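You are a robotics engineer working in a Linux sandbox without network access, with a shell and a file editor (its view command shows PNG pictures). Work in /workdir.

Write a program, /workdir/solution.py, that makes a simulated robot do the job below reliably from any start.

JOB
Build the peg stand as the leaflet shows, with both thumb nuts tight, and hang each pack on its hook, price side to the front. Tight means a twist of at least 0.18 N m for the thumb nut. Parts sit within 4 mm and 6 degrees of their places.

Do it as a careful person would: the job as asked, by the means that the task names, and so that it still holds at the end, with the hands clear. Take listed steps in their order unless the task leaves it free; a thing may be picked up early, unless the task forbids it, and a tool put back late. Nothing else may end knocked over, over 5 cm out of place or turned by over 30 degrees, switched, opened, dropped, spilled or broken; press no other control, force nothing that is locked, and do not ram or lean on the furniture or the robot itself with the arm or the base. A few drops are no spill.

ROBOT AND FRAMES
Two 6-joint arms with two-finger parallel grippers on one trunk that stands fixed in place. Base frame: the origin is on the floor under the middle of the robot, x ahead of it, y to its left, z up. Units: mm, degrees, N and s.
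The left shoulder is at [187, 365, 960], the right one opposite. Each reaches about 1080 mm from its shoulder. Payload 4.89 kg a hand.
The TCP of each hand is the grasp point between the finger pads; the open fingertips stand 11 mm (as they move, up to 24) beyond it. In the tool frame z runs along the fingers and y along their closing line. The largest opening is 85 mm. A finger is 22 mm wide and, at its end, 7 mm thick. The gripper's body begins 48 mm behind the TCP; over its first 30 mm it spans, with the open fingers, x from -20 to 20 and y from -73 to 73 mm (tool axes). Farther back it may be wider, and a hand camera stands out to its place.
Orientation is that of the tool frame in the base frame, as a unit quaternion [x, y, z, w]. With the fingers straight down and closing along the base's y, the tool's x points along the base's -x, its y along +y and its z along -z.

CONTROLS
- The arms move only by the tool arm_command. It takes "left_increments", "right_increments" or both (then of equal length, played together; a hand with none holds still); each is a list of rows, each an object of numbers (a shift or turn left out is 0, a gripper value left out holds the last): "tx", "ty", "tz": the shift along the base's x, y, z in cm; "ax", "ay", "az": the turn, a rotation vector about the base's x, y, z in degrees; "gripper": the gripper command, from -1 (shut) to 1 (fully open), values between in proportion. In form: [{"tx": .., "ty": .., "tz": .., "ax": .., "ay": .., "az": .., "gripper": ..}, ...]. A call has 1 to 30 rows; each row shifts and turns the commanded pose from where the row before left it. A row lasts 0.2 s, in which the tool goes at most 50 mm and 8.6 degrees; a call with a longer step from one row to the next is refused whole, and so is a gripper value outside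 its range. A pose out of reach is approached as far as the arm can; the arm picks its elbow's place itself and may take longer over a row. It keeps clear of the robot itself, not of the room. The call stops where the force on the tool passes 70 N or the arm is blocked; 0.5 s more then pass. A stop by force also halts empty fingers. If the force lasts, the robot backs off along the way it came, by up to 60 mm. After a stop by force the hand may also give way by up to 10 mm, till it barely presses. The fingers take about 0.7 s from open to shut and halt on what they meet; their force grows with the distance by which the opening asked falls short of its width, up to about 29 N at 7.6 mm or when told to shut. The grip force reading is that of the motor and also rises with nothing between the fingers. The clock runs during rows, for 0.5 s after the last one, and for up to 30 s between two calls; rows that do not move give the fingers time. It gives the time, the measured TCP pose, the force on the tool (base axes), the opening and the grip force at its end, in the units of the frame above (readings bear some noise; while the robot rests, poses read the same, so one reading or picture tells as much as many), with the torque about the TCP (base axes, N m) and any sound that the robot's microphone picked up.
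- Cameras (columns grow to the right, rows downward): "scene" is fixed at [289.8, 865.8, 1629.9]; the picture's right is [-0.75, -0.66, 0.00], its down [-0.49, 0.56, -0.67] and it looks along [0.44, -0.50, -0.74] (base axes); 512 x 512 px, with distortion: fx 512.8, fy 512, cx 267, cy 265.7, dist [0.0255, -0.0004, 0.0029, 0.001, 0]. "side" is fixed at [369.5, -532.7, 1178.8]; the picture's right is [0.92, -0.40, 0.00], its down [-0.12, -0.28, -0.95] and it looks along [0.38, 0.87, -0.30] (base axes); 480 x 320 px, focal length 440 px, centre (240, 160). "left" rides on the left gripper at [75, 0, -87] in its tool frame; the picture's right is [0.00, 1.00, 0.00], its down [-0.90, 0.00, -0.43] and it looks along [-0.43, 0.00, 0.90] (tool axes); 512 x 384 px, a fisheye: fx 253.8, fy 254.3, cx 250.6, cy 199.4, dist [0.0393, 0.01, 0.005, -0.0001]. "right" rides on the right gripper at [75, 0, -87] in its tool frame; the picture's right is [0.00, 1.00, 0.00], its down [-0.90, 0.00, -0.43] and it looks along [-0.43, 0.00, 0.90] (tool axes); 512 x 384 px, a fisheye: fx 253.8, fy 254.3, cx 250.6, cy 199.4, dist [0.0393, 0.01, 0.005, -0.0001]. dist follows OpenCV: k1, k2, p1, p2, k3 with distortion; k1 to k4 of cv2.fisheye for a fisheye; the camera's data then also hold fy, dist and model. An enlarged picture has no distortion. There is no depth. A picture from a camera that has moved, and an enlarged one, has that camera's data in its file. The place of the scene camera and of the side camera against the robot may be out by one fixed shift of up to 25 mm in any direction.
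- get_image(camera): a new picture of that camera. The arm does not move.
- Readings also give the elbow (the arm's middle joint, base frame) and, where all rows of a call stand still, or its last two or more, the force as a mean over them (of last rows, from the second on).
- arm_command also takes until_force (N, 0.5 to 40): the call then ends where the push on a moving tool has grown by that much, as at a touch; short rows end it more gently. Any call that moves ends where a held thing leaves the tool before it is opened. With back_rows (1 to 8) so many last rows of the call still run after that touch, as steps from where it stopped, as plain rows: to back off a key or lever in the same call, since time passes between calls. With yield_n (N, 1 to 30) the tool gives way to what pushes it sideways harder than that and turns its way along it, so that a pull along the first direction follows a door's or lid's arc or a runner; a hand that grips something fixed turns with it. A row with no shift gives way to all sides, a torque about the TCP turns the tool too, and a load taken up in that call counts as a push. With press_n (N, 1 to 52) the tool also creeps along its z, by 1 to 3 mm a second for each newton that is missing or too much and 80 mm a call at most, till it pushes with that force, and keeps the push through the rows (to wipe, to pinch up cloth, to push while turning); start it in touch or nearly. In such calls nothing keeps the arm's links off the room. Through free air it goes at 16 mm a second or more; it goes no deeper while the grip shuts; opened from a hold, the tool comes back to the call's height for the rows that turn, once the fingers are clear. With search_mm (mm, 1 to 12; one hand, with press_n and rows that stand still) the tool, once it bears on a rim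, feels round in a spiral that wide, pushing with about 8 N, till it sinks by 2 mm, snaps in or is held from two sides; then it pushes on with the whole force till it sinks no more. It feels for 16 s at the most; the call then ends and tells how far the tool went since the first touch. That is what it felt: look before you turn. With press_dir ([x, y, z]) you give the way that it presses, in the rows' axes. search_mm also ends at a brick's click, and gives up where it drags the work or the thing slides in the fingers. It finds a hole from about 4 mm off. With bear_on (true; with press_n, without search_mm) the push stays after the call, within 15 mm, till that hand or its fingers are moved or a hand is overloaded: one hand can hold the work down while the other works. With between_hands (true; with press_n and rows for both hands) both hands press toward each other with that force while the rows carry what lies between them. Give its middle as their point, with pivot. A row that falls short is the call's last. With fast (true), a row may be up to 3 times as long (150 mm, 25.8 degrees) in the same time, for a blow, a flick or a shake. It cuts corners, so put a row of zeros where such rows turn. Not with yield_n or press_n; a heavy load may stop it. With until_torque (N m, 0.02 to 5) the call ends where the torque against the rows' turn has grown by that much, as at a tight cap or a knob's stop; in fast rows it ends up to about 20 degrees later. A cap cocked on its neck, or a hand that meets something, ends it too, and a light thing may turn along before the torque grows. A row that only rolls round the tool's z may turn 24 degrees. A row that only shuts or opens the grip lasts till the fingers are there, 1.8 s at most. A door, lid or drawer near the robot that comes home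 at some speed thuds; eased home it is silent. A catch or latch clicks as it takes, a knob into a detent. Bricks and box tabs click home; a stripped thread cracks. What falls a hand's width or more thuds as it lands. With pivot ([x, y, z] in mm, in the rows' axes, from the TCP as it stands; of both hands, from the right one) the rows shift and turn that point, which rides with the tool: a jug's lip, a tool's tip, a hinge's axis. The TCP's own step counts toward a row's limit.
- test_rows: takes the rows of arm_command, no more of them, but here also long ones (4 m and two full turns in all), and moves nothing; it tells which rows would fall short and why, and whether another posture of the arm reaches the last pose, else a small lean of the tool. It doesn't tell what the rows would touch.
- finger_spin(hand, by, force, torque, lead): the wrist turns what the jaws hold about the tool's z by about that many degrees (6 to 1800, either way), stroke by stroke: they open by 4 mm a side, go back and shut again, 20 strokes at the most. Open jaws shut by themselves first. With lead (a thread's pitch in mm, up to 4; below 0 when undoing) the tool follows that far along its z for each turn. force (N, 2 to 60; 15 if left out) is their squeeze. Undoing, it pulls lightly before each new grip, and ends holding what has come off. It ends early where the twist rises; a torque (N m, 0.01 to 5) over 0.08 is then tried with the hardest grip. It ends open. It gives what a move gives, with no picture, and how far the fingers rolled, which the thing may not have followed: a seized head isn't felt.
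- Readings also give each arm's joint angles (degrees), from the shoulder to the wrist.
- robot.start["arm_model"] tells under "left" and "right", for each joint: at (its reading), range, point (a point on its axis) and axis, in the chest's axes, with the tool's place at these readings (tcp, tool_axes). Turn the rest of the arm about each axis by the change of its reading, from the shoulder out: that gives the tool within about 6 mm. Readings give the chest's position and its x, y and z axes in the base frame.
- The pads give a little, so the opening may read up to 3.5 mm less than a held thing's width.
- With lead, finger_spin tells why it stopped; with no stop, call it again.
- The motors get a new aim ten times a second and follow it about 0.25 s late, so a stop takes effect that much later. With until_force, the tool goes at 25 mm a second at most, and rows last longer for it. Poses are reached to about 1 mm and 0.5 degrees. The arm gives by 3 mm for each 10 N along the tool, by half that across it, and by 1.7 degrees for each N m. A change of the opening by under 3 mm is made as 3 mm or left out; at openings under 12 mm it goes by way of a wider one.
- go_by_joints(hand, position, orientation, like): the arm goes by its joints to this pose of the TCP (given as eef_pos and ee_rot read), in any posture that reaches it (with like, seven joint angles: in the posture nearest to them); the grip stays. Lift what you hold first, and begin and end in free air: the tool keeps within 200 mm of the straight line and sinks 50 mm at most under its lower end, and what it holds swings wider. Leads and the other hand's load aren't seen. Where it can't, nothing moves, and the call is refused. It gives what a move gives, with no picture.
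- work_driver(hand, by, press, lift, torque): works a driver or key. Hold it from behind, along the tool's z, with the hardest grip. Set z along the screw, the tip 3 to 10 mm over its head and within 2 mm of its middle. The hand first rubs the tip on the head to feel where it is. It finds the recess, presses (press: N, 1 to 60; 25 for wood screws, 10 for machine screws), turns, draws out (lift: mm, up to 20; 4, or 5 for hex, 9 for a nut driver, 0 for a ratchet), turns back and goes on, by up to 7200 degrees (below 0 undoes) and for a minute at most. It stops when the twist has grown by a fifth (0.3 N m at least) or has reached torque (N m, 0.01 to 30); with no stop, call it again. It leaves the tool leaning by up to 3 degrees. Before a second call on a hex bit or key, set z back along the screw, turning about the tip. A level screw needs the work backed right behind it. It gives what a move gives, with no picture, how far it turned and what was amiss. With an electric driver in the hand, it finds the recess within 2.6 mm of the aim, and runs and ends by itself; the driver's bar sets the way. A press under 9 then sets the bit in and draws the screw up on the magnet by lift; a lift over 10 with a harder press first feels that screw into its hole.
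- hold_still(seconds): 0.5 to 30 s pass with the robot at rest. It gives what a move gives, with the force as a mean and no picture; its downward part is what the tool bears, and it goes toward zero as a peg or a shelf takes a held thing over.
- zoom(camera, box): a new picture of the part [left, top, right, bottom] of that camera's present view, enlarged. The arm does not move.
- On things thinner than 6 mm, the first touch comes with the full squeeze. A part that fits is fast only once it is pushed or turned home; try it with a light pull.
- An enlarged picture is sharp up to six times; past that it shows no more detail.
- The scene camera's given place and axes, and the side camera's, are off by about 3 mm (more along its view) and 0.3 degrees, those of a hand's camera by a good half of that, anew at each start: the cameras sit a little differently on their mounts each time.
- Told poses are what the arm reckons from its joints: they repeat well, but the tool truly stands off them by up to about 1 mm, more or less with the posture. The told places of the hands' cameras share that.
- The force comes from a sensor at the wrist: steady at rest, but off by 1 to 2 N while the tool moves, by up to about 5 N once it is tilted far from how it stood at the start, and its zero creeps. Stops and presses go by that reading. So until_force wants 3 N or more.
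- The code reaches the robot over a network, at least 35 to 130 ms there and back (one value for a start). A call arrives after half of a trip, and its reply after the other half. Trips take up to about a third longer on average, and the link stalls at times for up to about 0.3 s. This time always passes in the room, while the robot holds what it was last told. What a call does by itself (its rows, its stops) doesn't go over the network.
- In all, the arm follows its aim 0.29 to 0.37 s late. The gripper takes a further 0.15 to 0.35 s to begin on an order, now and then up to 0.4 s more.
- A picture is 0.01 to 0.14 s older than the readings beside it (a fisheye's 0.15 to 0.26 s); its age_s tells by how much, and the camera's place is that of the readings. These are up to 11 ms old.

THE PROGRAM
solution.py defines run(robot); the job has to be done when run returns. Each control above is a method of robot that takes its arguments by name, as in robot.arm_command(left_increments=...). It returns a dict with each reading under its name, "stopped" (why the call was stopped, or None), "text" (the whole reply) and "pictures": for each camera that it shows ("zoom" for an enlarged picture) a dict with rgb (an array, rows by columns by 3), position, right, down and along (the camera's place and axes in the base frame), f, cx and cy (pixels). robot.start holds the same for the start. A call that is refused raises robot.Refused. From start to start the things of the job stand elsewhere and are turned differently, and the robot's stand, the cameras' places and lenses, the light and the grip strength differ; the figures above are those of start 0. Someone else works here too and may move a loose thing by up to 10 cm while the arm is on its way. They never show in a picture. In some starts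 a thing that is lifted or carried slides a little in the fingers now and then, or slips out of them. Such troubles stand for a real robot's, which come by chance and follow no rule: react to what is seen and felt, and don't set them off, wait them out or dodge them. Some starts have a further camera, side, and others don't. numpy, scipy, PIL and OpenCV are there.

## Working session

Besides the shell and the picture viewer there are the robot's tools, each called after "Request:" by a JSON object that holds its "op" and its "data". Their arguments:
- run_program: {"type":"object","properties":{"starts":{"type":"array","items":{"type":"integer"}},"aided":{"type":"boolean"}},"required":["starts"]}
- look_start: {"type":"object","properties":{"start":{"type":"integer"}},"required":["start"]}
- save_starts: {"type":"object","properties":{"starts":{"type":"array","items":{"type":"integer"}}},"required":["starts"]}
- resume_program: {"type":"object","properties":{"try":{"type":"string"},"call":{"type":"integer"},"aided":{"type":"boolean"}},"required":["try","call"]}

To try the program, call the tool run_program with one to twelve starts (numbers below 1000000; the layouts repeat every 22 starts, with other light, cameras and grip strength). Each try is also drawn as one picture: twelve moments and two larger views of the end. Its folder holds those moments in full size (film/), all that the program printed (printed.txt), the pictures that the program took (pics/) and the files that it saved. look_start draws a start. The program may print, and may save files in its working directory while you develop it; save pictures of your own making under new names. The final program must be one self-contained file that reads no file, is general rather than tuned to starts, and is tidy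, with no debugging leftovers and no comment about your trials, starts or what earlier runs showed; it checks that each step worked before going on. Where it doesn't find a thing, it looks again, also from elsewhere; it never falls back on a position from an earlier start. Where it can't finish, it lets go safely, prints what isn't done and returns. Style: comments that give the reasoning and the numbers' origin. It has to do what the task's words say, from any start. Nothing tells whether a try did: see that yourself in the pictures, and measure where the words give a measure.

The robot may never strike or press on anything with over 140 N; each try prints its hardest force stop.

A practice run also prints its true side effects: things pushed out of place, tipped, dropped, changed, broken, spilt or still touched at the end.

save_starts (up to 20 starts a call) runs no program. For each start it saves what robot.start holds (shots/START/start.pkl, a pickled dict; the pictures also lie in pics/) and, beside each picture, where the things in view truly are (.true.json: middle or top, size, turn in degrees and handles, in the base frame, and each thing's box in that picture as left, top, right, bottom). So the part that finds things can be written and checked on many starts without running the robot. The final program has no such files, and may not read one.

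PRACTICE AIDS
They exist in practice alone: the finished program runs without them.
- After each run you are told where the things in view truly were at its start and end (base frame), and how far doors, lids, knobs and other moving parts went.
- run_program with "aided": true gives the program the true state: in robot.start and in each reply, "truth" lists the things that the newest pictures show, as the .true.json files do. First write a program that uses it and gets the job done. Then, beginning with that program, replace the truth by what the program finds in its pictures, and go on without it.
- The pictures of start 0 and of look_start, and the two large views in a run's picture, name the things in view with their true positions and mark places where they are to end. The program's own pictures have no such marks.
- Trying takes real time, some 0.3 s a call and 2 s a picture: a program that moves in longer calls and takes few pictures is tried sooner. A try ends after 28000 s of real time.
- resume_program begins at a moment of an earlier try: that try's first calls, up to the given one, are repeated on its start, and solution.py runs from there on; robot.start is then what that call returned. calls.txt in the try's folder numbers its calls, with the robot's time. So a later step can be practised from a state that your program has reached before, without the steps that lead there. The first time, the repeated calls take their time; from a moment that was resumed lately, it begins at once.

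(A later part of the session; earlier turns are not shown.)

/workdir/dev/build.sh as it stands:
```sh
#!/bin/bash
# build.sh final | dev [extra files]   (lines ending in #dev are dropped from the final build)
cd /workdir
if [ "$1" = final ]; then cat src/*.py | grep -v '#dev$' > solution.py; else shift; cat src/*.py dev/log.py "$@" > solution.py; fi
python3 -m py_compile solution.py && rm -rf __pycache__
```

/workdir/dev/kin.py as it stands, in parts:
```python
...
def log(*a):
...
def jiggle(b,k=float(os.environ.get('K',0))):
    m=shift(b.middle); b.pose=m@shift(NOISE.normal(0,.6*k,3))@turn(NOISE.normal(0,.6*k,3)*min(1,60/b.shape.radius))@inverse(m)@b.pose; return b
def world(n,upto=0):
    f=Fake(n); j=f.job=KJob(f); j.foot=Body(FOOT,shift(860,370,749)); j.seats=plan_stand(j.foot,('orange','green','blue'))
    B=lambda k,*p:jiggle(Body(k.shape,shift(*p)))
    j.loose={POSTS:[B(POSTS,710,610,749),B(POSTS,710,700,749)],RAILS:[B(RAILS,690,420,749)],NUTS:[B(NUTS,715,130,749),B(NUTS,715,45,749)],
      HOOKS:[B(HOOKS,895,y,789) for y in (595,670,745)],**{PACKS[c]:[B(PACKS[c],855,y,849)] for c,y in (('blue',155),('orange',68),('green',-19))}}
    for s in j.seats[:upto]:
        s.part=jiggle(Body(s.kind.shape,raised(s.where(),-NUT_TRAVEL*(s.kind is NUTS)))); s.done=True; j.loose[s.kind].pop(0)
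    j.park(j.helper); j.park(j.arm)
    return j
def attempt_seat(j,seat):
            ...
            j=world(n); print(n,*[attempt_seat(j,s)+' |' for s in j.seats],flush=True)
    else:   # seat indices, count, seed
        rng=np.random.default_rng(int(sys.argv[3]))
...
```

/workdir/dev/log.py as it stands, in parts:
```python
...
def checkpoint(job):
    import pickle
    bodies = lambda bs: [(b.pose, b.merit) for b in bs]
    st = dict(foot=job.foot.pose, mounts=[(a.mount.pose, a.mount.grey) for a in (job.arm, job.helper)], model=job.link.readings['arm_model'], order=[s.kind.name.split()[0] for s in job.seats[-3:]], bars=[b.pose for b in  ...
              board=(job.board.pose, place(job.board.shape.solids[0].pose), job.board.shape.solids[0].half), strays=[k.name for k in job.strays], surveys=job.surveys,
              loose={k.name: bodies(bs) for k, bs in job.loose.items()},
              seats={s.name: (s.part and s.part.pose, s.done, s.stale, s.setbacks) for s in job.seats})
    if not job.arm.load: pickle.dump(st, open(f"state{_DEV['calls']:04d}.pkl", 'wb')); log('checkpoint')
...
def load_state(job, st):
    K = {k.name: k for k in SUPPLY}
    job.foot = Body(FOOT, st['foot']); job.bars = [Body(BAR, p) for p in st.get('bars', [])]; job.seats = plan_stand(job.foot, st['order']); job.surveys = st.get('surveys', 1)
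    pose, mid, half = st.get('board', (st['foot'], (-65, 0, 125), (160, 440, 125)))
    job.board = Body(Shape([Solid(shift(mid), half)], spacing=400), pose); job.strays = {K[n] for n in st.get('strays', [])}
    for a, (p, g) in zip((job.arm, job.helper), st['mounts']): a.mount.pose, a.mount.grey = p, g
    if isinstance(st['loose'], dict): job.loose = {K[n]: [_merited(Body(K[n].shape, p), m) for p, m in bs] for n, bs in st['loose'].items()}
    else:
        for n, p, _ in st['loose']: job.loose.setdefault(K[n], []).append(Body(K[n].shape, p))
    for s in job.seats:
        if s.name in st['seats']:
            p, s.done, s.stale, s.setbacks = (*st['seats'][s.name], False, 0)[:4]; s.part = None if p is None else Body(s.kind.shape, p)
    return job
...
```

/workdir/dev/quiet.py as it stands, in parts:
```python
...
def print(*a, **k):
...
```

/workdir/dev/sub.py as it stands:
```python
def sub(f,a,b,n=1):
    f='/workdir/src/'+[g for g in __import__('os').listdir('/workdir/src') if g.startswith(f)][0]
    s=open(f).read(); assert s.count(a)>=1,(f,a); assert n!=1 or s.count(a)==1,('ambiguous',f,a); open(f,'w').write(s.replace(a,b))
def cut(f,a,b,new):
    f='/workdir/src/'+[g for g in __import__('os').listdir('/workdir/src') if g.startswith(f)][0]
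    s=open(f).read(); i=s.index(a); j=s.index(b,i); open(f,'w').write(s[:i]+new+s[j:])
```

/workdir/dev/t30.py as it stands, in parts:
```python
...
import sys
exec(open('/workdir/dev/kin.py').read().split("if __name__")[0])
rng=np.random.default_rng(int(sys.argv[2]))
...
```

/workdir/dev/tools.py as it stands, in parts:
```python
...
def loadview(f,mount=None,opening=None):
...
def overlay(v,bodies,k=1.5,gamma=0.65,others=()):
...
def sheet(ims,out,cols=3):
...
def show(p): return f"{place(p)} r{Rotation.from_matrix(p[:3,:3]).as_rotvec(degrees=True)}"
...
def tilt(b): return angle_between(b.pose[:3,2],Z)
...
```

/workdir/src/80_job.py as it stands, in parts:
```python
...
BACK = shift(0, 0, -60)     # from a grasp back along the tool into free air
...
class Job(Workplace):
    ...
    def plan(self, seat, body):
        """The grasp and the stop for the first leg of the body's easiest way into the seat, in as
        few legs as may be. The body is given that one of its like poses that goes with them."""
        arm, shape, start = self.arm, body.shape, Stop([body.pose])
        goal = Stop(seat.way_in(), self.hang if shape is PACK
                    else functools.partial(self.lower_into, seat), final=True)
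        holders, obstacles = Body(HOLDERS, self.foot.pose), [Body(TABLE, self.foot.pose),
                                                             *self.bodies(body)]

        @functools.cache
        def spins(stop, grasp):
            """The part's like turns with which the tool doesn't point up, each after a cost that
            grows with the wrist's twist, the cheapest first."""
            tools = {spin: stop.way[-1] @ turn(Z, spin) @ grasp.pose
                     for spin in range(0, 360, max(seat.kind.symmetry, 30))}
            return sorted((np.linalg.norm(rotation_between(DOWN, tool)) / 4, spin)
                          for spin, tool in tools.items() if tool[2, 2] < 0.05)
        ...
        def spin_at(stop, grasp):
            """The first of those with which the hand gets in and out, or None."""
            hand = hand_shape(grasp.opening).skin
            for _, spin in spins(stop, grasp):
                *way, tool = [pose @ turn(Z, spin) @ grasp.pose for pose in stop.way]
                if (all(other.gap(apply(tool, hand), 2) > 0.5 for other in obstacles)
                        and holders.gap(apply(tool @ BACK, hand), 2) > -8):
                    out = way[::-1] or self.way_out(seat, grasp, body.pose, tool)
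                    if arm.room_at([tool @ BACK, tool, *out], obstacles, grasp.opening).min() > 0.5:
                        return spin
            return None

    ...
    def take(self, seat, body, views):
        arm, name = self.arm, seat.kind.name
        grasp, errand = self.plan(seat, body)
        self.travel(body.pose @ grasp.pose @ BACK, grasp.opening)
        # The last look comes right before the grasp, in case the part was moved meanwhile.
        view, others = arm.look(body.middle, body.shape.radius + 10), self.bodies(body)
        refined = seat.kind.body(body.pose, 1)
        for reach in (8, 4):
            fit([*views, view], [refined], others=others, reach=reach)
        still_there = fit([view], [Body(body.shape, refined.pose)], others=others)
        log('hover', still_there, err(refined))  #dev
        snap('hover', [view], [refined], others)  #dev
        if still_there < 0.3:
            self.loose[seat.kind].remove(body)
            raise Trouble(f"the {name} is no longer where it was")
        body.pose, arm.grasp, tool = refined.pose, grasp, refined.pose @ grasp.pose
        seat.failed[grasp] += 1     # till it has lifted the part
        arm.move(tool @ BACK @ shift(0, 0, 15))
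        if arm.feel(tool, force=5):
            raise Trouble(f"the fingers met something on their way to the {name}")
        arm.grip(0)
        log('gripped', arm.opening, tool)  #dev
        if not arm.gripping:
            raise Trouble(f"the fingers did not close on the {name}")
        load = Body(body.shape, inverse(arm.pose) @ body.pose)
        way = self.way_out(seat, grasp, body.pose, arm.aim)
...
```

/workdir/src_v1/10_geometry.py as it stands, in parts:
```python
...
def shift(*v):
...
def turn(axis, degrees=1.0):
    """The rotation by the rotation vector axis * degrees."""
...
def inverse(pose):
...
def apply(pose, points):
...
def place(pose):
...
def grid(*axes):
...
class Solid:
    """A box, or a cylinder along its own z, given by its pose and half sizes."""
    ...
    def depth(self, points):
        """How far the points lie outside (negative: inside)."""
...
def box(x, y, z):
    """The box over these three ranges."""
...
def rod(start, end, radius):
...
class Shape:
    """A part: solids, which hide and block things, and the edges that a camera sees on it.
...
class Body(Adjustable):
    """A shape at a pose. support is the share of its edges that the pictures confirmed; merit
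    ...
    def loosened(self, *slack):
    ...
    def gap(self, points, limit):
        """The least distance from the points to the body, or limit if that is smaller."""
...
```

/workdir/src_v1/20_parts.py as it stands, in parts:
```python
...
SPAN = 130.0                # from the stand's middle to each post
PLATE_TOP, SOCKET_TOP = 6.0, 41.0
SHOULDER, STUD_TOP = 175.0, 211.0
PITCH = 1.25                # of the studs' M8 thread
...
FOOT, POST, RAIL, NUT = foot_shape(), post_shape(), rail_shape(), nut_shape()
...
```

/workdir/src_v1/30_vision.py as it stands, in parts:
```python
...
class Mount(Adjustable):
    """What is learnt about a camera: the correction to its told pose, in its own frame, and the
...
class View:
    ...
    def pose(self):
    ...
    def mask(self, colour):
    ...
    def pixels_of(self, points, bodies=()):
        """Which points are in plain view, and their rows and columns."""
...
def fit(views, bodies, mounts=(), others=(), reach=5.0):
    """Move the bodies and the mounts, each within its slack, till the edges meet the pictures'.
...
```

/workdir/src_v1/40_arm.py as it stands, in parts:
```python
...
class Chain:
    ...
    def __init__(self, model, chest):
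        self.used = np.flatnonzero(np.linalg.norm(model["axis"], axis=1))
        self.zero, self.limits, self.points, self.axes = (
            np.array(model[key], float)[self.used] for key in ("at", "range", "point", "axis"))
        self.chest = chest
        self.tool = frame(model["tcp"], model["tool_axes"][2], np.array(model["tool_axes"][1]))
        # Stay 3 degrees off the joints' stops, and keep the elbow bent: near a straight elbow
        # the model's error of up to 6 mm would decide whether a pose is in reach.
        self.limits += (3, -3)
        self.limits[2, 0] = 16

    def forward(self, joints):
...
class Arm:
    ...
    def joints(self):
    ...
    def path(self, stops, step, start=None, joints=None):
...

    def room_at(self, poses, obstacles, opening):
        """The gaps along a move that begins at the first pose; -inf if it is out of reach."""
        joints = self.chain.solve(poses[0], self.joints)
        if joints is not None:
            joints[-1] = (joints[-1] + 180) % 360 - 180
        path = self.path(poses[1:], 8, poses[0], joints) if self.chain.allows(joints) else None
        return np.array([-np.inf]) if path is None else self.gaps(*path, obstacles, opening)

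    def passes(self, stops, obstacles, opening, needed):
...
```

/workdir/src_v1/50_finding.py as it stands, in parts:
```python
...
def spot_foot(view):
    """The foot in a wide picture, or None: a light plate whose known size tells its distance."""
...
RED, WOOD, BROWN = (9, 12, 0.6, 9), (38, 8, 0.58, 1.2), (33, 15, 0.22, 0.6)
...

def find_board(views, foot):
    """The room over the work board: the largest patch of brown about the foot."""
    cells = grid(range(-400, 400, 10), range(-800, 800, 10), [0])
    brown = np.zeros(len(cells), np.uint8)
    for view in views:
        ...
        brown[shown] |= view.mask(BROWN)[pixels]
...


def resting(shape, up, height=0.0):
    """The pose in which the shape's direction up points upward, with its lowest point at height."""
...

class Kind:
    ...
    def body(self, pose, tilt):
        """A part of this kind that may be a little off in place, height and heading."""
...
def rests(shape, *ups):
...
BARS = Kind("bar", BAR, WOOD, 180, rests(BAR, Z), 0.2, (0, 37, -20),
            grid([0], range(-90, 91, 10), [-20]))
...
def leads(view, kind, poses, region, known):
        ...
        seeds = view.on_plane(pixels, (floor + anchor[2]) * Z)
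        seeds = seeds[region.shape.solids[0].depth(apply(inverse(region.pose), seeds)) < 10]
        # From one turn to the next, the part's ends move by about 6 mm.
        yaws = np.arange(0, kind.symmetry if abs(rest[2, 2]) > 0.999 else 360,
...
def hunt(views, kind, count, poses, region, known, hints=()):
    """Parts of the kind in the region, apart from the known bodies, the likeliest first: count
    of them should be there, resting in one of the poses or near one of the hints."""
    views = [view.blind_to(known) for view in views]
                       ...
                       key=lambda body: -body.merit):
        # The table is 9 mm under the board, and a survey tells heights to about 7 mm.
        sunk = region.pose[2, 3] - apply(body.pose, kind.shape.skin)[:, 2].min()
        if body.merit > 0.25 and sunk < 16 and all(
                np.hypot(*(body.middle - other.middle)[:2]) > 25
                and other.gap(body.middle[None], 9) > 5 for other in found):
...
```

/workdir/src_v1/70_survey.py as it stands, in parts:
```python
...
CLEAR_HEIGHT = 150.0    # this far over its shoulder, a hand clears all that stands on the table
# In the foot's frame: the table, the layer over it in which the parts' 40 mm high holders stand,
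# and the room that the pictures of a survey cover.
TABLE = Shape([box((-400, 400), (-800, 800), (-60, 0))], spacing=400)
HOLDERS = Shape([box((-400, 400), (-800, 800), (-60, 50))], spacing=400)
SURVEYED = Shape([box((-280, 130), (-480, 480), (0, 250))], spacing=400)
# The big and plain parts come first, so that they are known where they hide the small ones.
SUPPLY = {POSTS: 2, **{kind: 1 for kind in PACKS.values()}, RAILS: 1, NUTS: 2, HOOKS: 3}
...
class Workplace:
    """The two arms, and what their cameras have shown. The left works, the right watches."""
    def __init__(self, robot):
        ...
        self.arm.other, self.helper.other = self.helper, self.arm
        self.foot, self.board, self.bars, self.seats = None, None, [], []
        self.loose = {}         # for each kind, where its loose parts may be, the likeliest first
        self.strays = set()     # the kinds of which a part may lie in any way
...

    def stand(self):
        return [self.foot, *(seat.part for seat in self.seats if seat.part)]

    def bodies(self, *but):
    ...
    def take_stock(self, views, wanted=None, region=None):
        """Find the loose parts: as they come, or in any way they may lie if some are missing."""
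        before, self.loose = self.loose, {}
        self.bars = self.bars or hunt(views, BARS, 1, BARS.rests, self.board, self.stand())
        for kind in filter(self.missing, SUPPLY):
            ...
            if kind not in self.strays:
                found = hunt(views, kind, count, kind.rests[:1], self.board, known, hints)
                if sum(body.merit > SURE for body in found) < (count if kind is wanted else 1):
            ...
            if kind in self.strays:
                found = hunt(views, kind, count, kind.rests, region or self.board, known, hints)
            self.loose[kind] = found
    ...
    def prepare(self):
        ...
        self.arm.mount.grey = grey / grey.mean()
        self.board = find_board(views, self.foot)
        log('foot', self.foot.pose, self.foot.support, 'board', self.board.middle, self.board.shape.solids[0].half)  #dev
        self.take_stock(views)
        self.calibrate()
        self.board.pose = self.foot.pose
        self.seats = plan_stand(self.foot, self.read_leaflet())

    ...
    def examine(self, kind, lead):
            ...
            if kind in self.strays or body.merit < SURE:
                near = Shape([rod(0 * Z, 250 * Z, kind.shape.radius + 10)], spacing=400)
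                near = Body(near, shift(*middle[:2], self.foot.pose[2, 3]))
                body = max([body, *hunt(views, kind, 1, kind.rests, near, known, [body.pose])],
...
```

View /workdir/runs/037_start12/film.png

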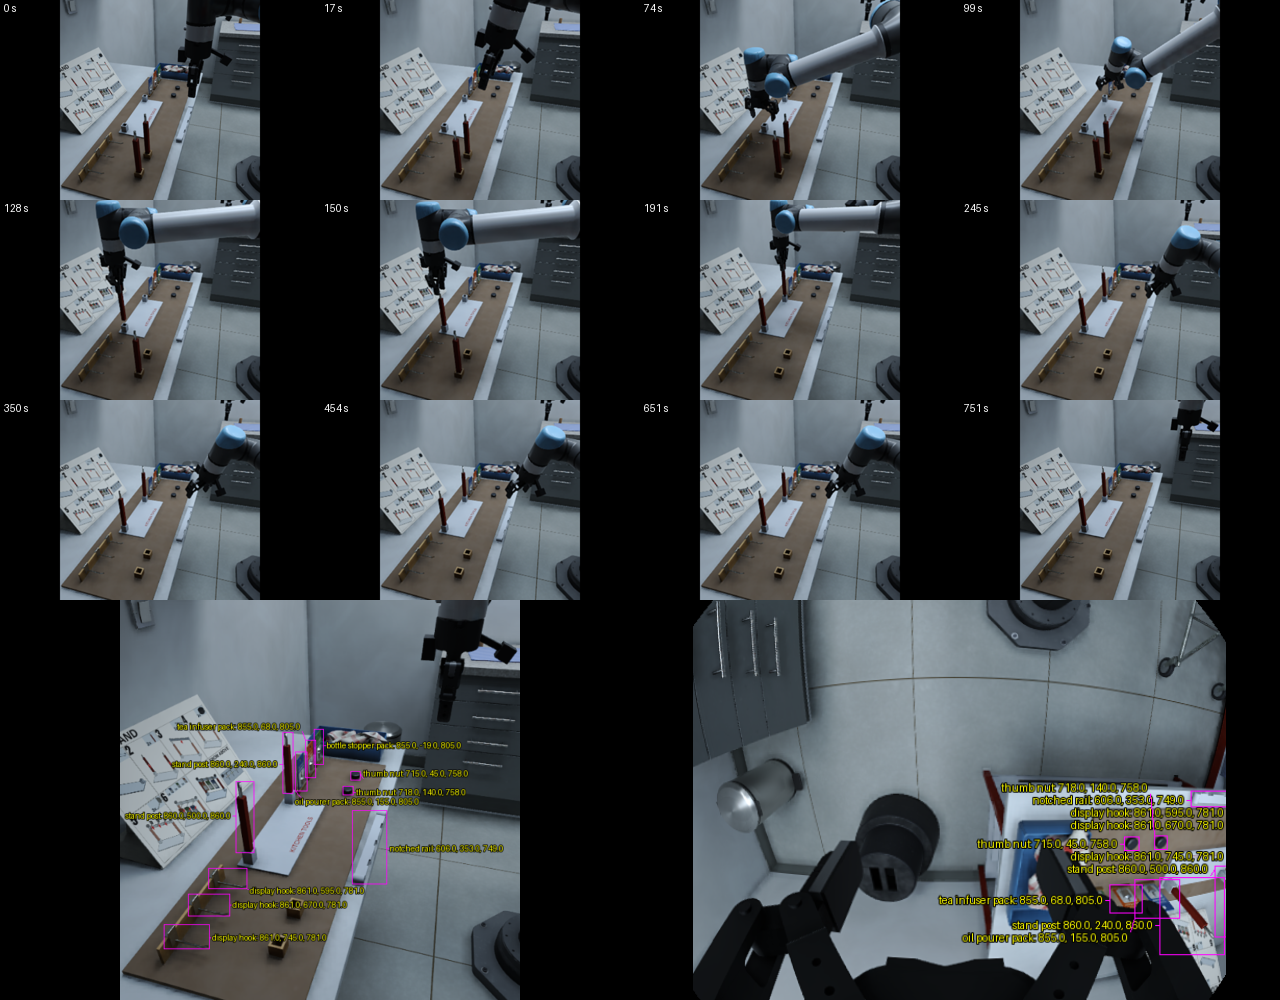

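```bash
cd /workdir; ls runs/037_start12/pics | grep png | tr '\n' ' '; grep -n "zoom\|get_image" runs/037_start12/calls.txt | sed -n '1,8p;40,50p'; grep -h "foot " runs/03[2-4]*/log.txt | grep board | cut -c1-200
```

```text
000_left.png 000_right.png 000_scene.png 000_side.png 005_left.png 009_zoom.png 012_zoom.png 016_zoom.png 019_zoom.png 023_zoom.png 026_zoom.png 029_zoom.png 031_zoom.png 034_zoom.png 036_zoom.png 039_zoom.png 041_zoom.png 044_zoom.png 046_zoom.png 048_zoom.png 051_zoom.png 053_zoom.png 056_zoom.png 058_zoom.png 061_zoom.png 062_zoom.png 064_zoom.png 067_zoom.png 069_zoom.png 078_right.png 079_zoom.png 080_zoom.png 081_zoom.png 084_zoom.png 085_zoom.png 094_zoom.png 096_zoom.png 099_zoom.png 101_zoom.png 103_zoom.png 112_zoom.png 113_zoom.png 114_zoom.png 116_zoom.png 117_zoom.png 126_zoom.png 128_zoom.png 131_zoom.png 133_zoom.png 138_zoom.png 141_zoom.png 144_zoom.png 148_zoom.png 151_zoom.png 154_zoom.png 157_zoom.png 159_zoom.png 161_zoom.png 163_zoom.png 165_zoom.png 168_zoom.png 173_zoom.png 176_zoom.png 179_zoom.png 182_zoom.png 185_zoom.png 189_zoom.png 192_zoom.png 194_zoom.png 196_zoom.png 198_zoom.png 200_zoom.png 202_zoom.png 207_zoom.png 210_zoom.png 213_zoom.png 216_zoom.png 219_zoom.png 222_zoom.png 225_zoom.png 227_zoom.png 229_zoom.png 231_zoom.png 233_zoom.png 235_zoom.png 240_zoom.png 243_zoom.png 246_zoom.png 249_zoom.png 252_zoom.png 255_zoom.png 258_zoom.png 260_zoom.png 262_zoom.png 264_zoom.png 266_zoom.png 268_zoom.png 273_zoom.png 276_zoom.png 279_zoom.png 282_zoom.png 285_zoom.png 288_zoom.png 291_zoom.png 293_zoom.png 295_zoom.png 297_zoom.png 299_zoom.png 301_zoom.png 4:4 8.5 s get_image
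7:7 11.1 s zoom
10:10 14.6 s zoom
13:13 17.6 s zoom
16:16 21.1 s zoom
19:19 24.6 s zoom
22:22 27.7 s zoom
24:24 61.0 s zoom
96:96 188.6 s zoom
97:97 188.7 s zoom
104:104 206.8 s zoom
106:106 210.4 s zoom
108:108 214.5 s zoom
110:110 218.2 s zoom
114:114 250.0 s zoom
117:117 253.5 s zoom
120:120 256.5 s zoom
123:123 260.0 s zoom
126:126 263.5 s zoom
[22 29s] foot [860.5 368.1 748.8]r[0. 0. 0.] 0.77 board [795.5 368.1 873.8] [155. 430. 125.]
[22 29s] foot [860.7 370.  749.9]r[0. 0. 0.] 0.77 board [795.7 370.  874.9] [155. 440. 125.]
[22 29s] foot [859.4 368.3 747.9]r[0. 0. 0.] 0.77 board [794.4 368.2 872.9] [155. 430. 125.]
[22 28s] foot [858.4 369.  747.8]r[-0.  0. -0.] 0.75 board [793.4 369.1 872.8] [155. 430. 125.]
[22 30s] foot [859.5 366.4 747.7]r[-0.  0.  0.] 0.76 board [794.5 366.4 872.7] [155. 430. 125.]
[22 27s] foot [859.1 369.1 748.5]r[ 0.   0.  -0.1] 0.77 board [794.1 369.2 873.5] [155. 430. 125.]
[22 29s] foot [859.1 368.7 747.8]r[0. 0. 0.] 0.77 board [794.1 368.6 872.8] [155. 430. 125.]
[22 28s] foot [859.9 370.  748.8]r[0. 0. 0.] 0.77 board [795.  369.9 873.8] [155. 430. 125.]
[22 27s] foot [860.2 370.5 748.3]r[0. 0. 0.] 0.78 board [795.3 370.5 873.3] [155. 430. 125.]
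[22 30s] foot [862.5 368.6 749. ]r[-0.  0. -0.] 0.78 board [797.5 368.6 874. ] [155. 440. 125.]
[22 28s] foot [860.4 370.7 747.8]r[-0.  0. -0.] 0.77 board [795.4 370.7 872.8] [155. 430. 125.]
[22 29s] foot [861.6 367.9 749.1]r[-0.  0.  0.] 0.77 board [796.7 367.9 874.1] [155. 430. 125.]
[22 29s] foot [859.1 369.3 747.8]r[0. 0. 0.] 0.78 board [794.1 369.2 872.8] [155. 430. 125.]
[22 27s] foot [859.4 370.2 748. ]r[ 0.  0. -0.] 0.78 board [794.4 370.2 873.1] [155. 430. 125.]
```

```bash
cd /workdir; python3 - <<'E'
exec(open('dev/sub.py').read())
sub('20','''PLATE_TOP, SOCKET_TOP = 6.0, 41.0
''','''BOARD_HEIGHT = 9.0          # of the work board over the table
PLATE_TOP, SOCKET_TOP = 6.0, 41.0
''')
cut('50','def find_board(views, foot):','def resting(','''def slab(x, y, top=0.0):
    return Shape([box(x, y, (-60, top))], spacing=400)


def find_board(views, foot):
    """The work board's ranges along the foot's x and y: the largest patch of brown about it."""
    cells = grid(range(-400, 400, 10), range(-800, 800, 10), [0])
    brown = np.zeros(len(cells), np.uint8)
    for view in views:
        shown, pixels = view.pixels_of(apply(foot.pose, cells))
        brown[shown] |= view.mask(BROWN)[pixels]
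    brown = cv2.morphologyEx(brown.reshape(80, -1), cv2.MORPH_OPEN, np.ones((3, 3)))
    patches = cv2.connectedComponents(brown)[1].ravel()
    board = cells[patches == np.bincount(patches, patches > 0).argmax()]
    return np.percentile(board[:, :2], (0, 100), axis=0).T + (-5, 5)


''')
sub('50','''        seeds = seeds[region.shape.solids[0].depth(apply(inverse(region.pose), seeds)) < 10]
''','''        seeds = seeds[region.shape.solids[0].depth(apply(inverse(region.pose), seeds) * (X + Y)) < 5]
''')
sub('50','''    """Parts of the kind in the region, apart from the known bodies, the likeliest first: count
''','''    """Parts of the kind over the region, apart from the known bodies, the likeliest first: count
''')
sub('50','''        # The table is 9 mm under the board, and a survey tells heights to about 7 mm.
        sunk = region.pose[2, 3] - apply(body.pose, kind.shape.skin)[:, 2].min()
        if body.merit > 0.25 and sunk < 16 and all(
''','''        # Nothing lies under the table's top, but a survey tells heights only to about 7 mm.
        sunk = region.pose[2, 3] - BOARD_HEIGHT - apply(body.pose, kind.shape.skin)[:, 2].min()
        if body.merit > 0.25 and sunk < 7 and all(
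''')
cut('70',"# In the foot's frame: the table",'# The big and plain','''# In the foot's frame: the table, the layer over it in which the parts' 40 mm high holders stand,
# and the part of it that the pictures of a survey cover.
TABLE, HOLDERS = (slab((-400, 400), (-800, 800), top) for top in (-BOARD_HEIGHT, 50))
SURVEYED = slab((-290, 130), (-480, 480))
''')
sub('70','''        self.foot, self.board, self.bars, self.seats = None, None, [], []
''','''        self.foot, self.bars, self.seats = None, [], []
        self.extent = None      # of the work board, in the foot's frame
''')
sub('70','''    def stand(self):
''','''    def board(self, front=0.0):
        """The work board, with as much of the bare table in front of it as is asked."""
        return Body(slab(*self.extent - ((front, 0), (0, 0))), self.foot.pose)

    def stand(self):
''')
sub('70','hunt(views, BARS, 1, BARS.rests, self.board, self.stand())','hunt(views, BARS, 1, BARS.rests, self.board(), self.stand())')
sub('70','hunt(views, kind, count, kind.rests[:1], self.board, known, hints)','hunt(views, kind, count, kind.rests[:1], self.board(), known, hints)')
sub('70','hunt(views, kind, count, kind.rests, region or self.board, known, hints)','hunt(views, kind, count, kind.rests, region or self.board(45), known, hints)')
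sub('70','''        self.board = find_board(views, self.foot)
''','''        self.extent = find_board(views, self.foot)
''')
sub('70',"'board', self.board.middle, self.board.shape.solids[0].half)","'board', self.extent.ravel())")
sub('70','''        self.board.pose = self.foot.pose
''','')
sub('70','''                near = Shape([rod(0 * Z, 250 * Z, kind.shape.radius + 10)], spacing=400)
''','''                near = Shape([rod(-Z, Z, kind.shape.radius + 15)], spacing=400)
''')
sub('80','''        holders, obstacles = Body(HOLDERS, self.foot.pose), [Body(TABLE, self.foot.pose),
                                                             *self.bodies(body)]
''','''        holders = Body(HOLDERS, self.foot.pose)
        obstacles = [Body(TABLE, self.foot.pose), self.board(), *self.bodies(body)]
''')
# reach margin
sub('40','''        self.limits[2, 0] = 16
''','''        self.limits[2, 0] = 14
''')
sub('40','''    def room_at(self, poses, obstacles, opening):
        """The gaps along a move that begins at the first pose; -inf if it is out of reach."""
''','''    def room_at(self, poses, obstacles, opening, bend=0.0):
        """The gaps along a move that begins at the first pose; -inf if it is out of reach, or if
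        the elbow is bent less than asked."""
''')
sub('40','''        return np.array([-np.inf]) if path is None else self.gaps(*path, obstacles, opening)
''','''        if path is None or min(joints[2] for joints in path[1]) < bend:
            return np.array([-np.inf])
        return self.gaps(*path, obstacles, opening)
''')
sub('80','''                    if arm.room_at([tool @ BACK, tool, *out], obstacles, grasp.opening).min() > 0.5:
                        return spin
''','''                    # 18 degrees at the elbow leave 4 mm of reach for later corrections.
                    gaps = arm.room_at([tool @ BACK, tool, *out], obstacles, grasp.opening, 18)
                    if gaps.min() > 0.5:
                        return spin
''')
sub('80','''        grasp, errand = self.plan(seat, body)
''','''        grasp, errand = self.plan(seat, body)
        seat.failed[grasp] += 1     # till it has lifted the part, or the part proves to be gone
''')
sub('80','''        if still_there < 0.3:
''','''        if still_there < 0.3:
            seat.failed[grasp] -= 1
''')
sub('80','''        seat.failed[grasp] += 1     # till it has lifted the part
''','')
# dev helpers
s=open('dev/log.py').read()
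s=s.replace("board=(job.board.pose, place(job.board.shape.solids[0].pose), job.board.shape.solids[0].half), ","extent=job.extent, ")
s=s.replace("""    pose, mid, half = st.get('board', (st['foot'], (-65, 0, 125), (160, 440, 125)))
    job.board = Body(Shape([Solid(shift(mid), half)], spacing=400), pose); job.strays""","""    job.extent = st.get('extent', np.array([[-225., 95], [-435, 435]])); job.strays""")
open('dev/log.py','w').write(s)
s=open('dev/kin.py').read()
s=s.replace("def world(n,upto=0):","def world(n,upto=0,off=np.eye(4)):").replace("j.foot=Body(FOOT,shift(860,370,749));","j.foot=Body(FOOT,off@shift(860,370,749)); j.extent=np.array([[-225.,95],[-435,435]]);").replace("jiggle(Body(k.shape,shift(*p)))","jiggle(Body(k.shape,off@shift(*p)))")
s=s.replace("    else:   # seat","""    elif sys.argv[1]=='shifted':
        for a in sys.argv[2:]:
            dx,dy,yaw=map(float,a.split(',')); j=world(0,0,shift(795+dx,370+dy,0)@turn(Z,yaw)@shift(-795,-370,0)); print(a,*[attempt_seat(j,s)+' |' for s in j.seats if s.ready],flush=True)
    else:   # seat""")
open('dev/kin.py','w').write(s)
E
grep -n "self.board\b" src/*.py; cat > dev/t34.py <<'E'
# parts on the table strip in front of the board: t34.py count seed
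import sys
exec(open('/workdir/dev/kin.py').read().split("if __name__")[0])
rng=np.random.default_rng(int(sys.argv[2]))
for i in range(int(sys.argv[1])):
    k=int(rng.choice([2,2,2,3])); j=world(rng.integers(12),k); seat=j.seats[k]; kind=seat.kind; j.loose[kind].pop(0)
    R={RAIL:rests(RAIL,Z,X,X,-X),NUT:rests(NUT,Z,-Z)}[kind.shape]
    while True:
        ri=rng.integers(len(R)); pose=shift(rng.uniform(590,630),rng.uniform(300,450) if k==2 else rng.uniform(0,200),740)@turn(Z,rng.normal(0,4))@R[ri]
        g=j.board().gap(apply(pose,kind.shape.skin),50)
        if g>0.1: break
    j.loose[kind].insert(0,jiggle(Body(kind.shape,pose))); j.strays.add(kind)
    print(i,seat.name,'rest',ri,'gap',round(g),attempt_seat(j,seat),flush=True)
E
(OMP_NUM_THREADS=1 K=1 timeout 300 python3 dev/t34.py 24 1 > /tmp/a1.txt 2>&1 &) ; OMP_NUM_THREADS=1 K=1 timeout 300 python3 dev/kin.py shifted 0,-50,0 0,50,0 -50,0,0 25,0,0 50,0,0 0,0,8 0,0,-8 > /tmp/a2.txt 2>&1; sleep 20; cut -c1-330 /tmp/a1.txt /tmp/a2.txt
```

```text
src/70_survey.py:131:        self.bars = self.bars or hunt(views, BARS, 1, BARS.rests, self.board(), self.stand())
src/70_survey.py:142:                found = hunt(views, kind, count, kind.rests[:1], self.board(), known, hints)
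src/70_survey.py:146:                found = hunt(views, kind, count, kind.rests, region or self.board(45), known, hints)
src/80_job.py:51:        obstacles = [Body(TABLE, self.foot.pose), self.board(), *self.bodies(body)]
0 rail rest 3 gap 18 ok g24/112 h3 2s
1 left thumb nut rest 1 gap 14 ok stopg6/1 stopg10/124 g4/124 h1 26s
2 rail rest 3 gap 12 ok g24/111 h3 2s
3 rail rest 0 gap 12 ok g0/45 h0 2s
4 rail rest 3 gap 1 ok g31/171 h3 2s
5 rail rest 2 gap 13 ok g27/172 h3 2s
6 left thumb nut rest 0 gap 19 ok g0/0 h0 1s
7 rail rest 2 gap 14 ok g24/111 h3 2s
8 rail rest 3 gap 13 ok g27/172 h3 2s
9 left thumb nut rest 1 gap 1 ok stopg6/0 stopg10/124 g5/124 h0 31s
10 rail rest 2 gap 5 ok g26/172 h3 2s
11 rail rest 2 gap 15 ok g25/112 h3 2s
12 left thumb nut rest 1 gap 23 ok stopg6/0 stopg10/124 g4/124 h1 34s
13 rail rest 2 gap 14 ok g24/112 h3 2s
14 rail rest 1 gap 28 ok g24/112 h3 2s
15 rail rest 2 gap 14 ok g26/172 h3 2s
16 rail rest 3 gap 10 ok g25/112 h3 2s
17 left thumb nut rest 0 gap 20 ok g0/0 h0 1s
18 rail rest 3 gap 4 FAIL the hand cannot take the rail as it lies  1s
19 rail rest 2 gap 22 ok g25/112 h3 2s
20 rail rest 1 gap 15 ok g25/112 h3 2s
21 left thumb nut rest 1 gap 2 ok stopg7/1 stopg10/124 g4/124 h1 31s
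22 rail rest 2 gap 22 ok g25/112 h3 2s
23 rail rest 0 gap 10 ok g0/44 h0 1s
0,-50,0 ok g0/0 h0 1s | ok g0/0 h0 1s | ok g0/45 h0 2s | ok g0/0 h0 1s | ok g0/0 h0 2s | ok g0/45 h0 2s | ok g0/45 h0 2s | ok g0/45 h0 2s | ok g0/45 h0 2s | ok g4/86 h0 2s | ok g55/55 h0 2s |
0,50,0 ok g0/0 h0 1s | ok g0/0 h0 1s | ok g0/45 h0 1s | ok g0/0 h0 2s | ok g0/0 h0 1s | ok g0/45 h0 3s | ok g1/45 h0 2s | ok g15/105 h1 3s | ok g1/45 h0 3s | ok g1/45 h0 3s | ok g55/55 h0 2s |
-50,0,0 ok g0/0 h0 1s | ok g0/0 h0 2s | ok g0/45 h0 2s | ok g0/0 h0 2s | ok g0/0 h0 2s | ok g0/45 h0 3s | ok g0/45 h0 3s | ok g1/45 h0 3s | ok g0/45 h0 3s | ok g0/45 h0 4s | ok g55/55 h0 2s |
25,0,0 ok g0/0 h0 2s | ok g0/0 h0 2s | ok g0/45 h0 2s | ok g0/0 h0 2s | ok g0/0 h0 2s | ok g0/45 h0 4s | ok g0/45 h0 2s | ok g14/105 h1 3s | ok g0/45 h0 3s | ok g4/86 h0 3s | ok g55/55 h0 2s |
50,0,0 ok g0/0 h0 1s | ok g0/0 h0 2s | ok g0/45 h0 2s | ok g2/50 h1 2s | ok g3/50 h0 2s | ok g0/45 h0 3s | ok stopg6/108 g0/24 h0 33s | ok stopg11/143 g13/85 h0 26s | ok g88/165 h1 2s | ok g88/165 h1 2s | ok g88/165 h1 2s |
0,0,8 ok g1/4 h0 1s | ok g1/4 h0 1s | ok g0/41 h0 2s | ok g1/4 h0 2s | ok g1/4 h0 2s | ok g0/41 h0 4s | ok g0/41 h0 2s | ok g0/41 h0 3s | ok g86/150 h0 3s | ok g4/82 h0 4s | ok g55/59 h0 2s |
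0,0,-8 ok g0/4 h0 1s | ok g0/4 h0 2s | ok g0/41 h0 2s | ok g0/4 h0 2s | ok g0/4 h0 2s | ok g0/49 h0 4s | ok g15/101 h1 3s | ok g7/122 h0 3s | ok g1/41 h0 3s | ok g1/41 h0 3s | ok g55/51 h0 3s |
```

```bash
cd /workdir; cat > dev/t35.py <<'E'
# first survey of a final-build run, offline: t35.py RUNDIR
exec(open('dev/tools.py').read())
import time
def log(*a):
    if a[0]!='   settle': print(*a,flush=True)
def err(b): return f'{b.middle} m{b.merit:.2f} t{tilt(b):.0f}'
d=sys.argv[1]; m=Mount()
foot=spot_foot(loadview(sorted(glob.glob(d+'/pics/*_left.png'))[1],m,85))
V=[loadview(f,m,85) for f in sorted(glob.glob(d+'/pics/*_zoom.png'))[:6]]
w=Workplace.__new__(Workplace); w.bars=[]; w.seats=[]; w.loose={}; w.strays=set()
w.foot=foot.loosened(4,4,5,.05,.05,1); fit(V,[w.foot],[m],reach=10)
plate=apply(w.foot.pose,grid(range(-50,10,5),range(-100,101,10),[PLATE_TOP]))
g=np.median(np.vstack([v.rgb[v.pixels_of(plate)[1]] for v in V]),axis=0); m.grey=g/g.mean()
w.extent=find_board(V,w.foot); print(show(w.foot.pose),w.extent.ravel()); t=time.time()
w.take_stock(V); print(time.time()-t)
sheet([overlay(v,w.bodies(),1) for v in V],'/tmp/a.jpg')
E
OMP_NUM_THREADS=1 python3 dev/t35.py runs/037_start12
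```

```text
[860.23 368.47 748.82] r[ 0.02  0.01 -0.  ] [-225.   95. -435.  435.]
stock post  [709.57 698.26 853.72] m0.61 t1; [708.88 609.24 855.35] m0.58 t0;
stock orange pack  [854.29  66.86 803.94] m0.78 t3;
stock green pack  [856.4  -20.92 806.28] m0.80 t2;
stock blue pack  [855.48 153.66 805.09] m0.74 t0;
stock rail STRAY [606.14 352.14 750.23] m0.64 t90;
stock thumb nut  [718.15 138.86 756.75] m0.72 t0; [715.11  43.79 756.9 ] m0.65 t0;
stock hook  [864.45 669.01 776.  ] m0.66 t0; [861.32 593.54 782.24] m0.56 t1; [861.28 743.2  783.09] m0.49 t0; [916.2  668.57 798.37] m0.40 t0; [896.31 721.88 798.82] m0.37 t0; [666.89 804.98 772.65] m0.28 t0; [766.2  804.71 773.69] m0.27 t0;
104.78917622566223
```

View /tmp/a.jpg

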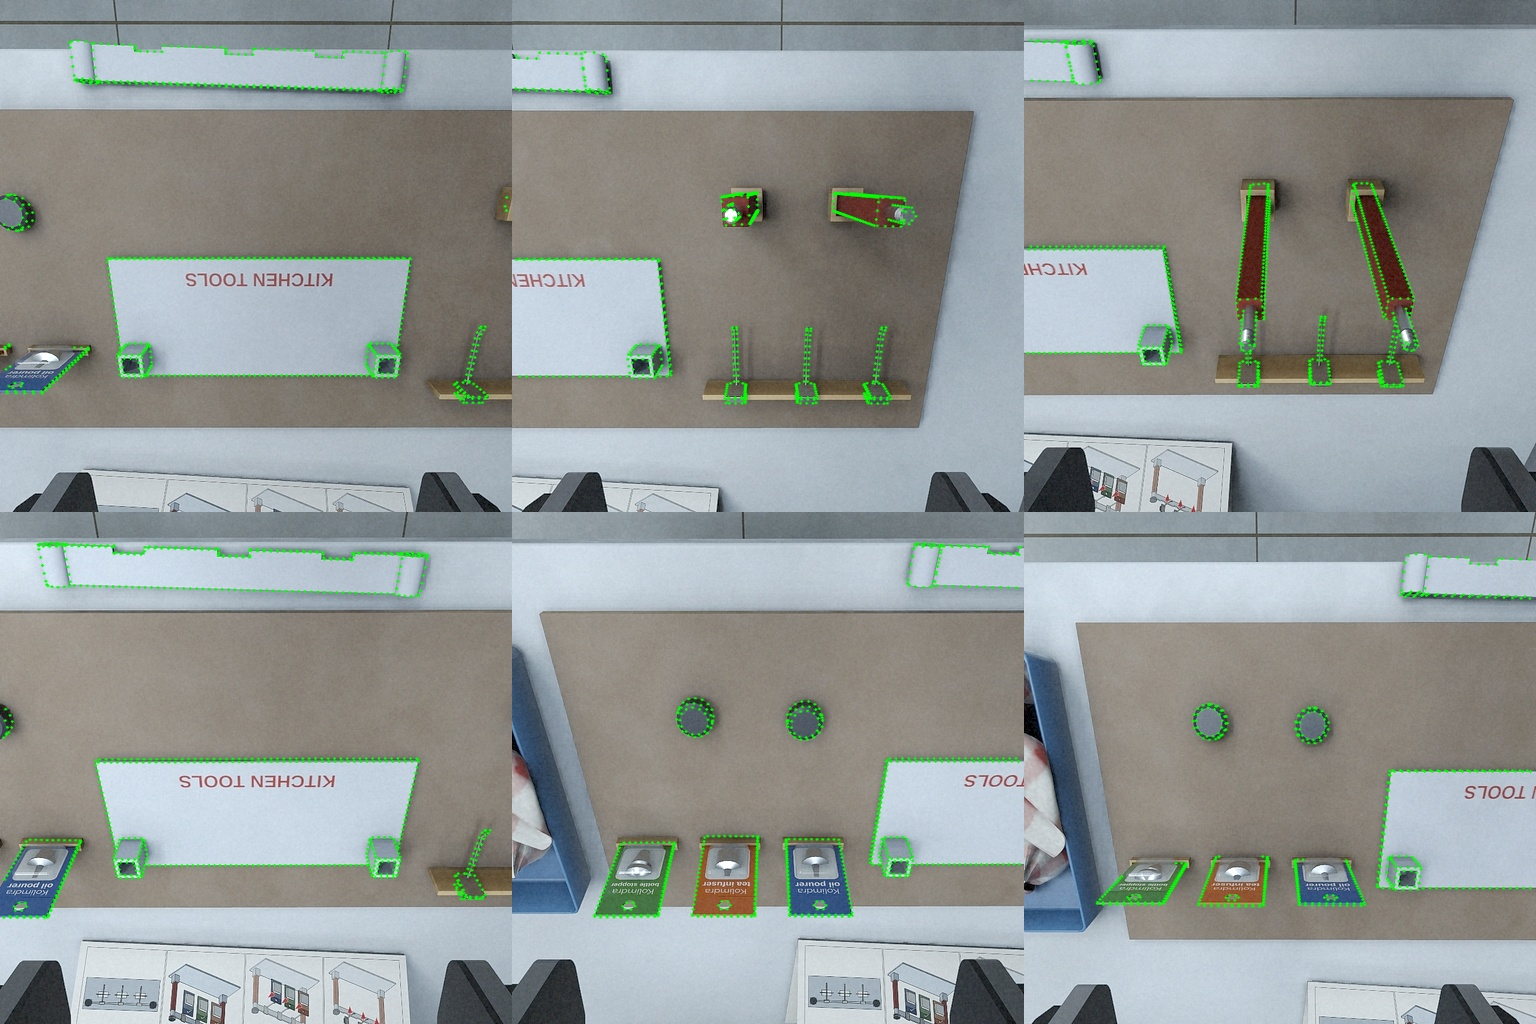

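```bash
cd /workdir; for f in src/*.py; do grep -v '#dev$' $f | awk -v f=$f 'length>100 {print f": "$0}'; done; python3 - <<'E'
exec(open('dev/sub.py').read())
sub('50','''        seeds = seeds[region.shape.solids[0].depth(apply(inverse(region.pose), seeds) * (X + Y)) < 5]
''','''        flat = apply(inverse(region.pose), seeds) * (1, 1, 0)
        seeds = seeds[region.shape.solids[0].depth(flat) < 5]
''')
sub('70','''                found = hunt(views, kind, count, kind.rests, region or self.board(45), known, hints)
''','''                found = hunt(views, kind, count, kind.rests, region or self.board(FRONT_STRIP),
                             known, hints)
''')
sub('70','''SURVEYED = slab((-290, 130), (-480, 480))
''','''SURVEYED = slab((-290, 130), (-480, 480))
FRONT_STRIP = 45.0      # of bare table before the board
''')
sub('70',"""# and the part of it that the pictures of a survey cover.""","""# and the patch that the pictures of a survey cover.""")
E
dev/build.sh final; awk 'length>100' solution.py | wc -l; cp solution.py final_v2.py; cp -r src src_v2; OMP_NUM_THREADS=1 K=1 python3 dev/kin.py nominal 3 | cut -c1-300
```

```text
src/50_finding.py:         seeds = seeds[region.shape.solids[0].depth(apply(inverse(region.pose), seeds) * (X + Y)) < 5]
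0
3 ok g0/0 h0 2s | ok g0/0 h0 2s | ok g0/45 h0 1s | ok g0/0 h0 1s | ok g0/0 h0 2s | ok g0/45 h0 3s | ok g1/45 h0 2s | ok g1/45 h0 2s | ok g1/45 h0 2s | ok g2/65 h0 2s | ok g55/55 h0 1s |
```

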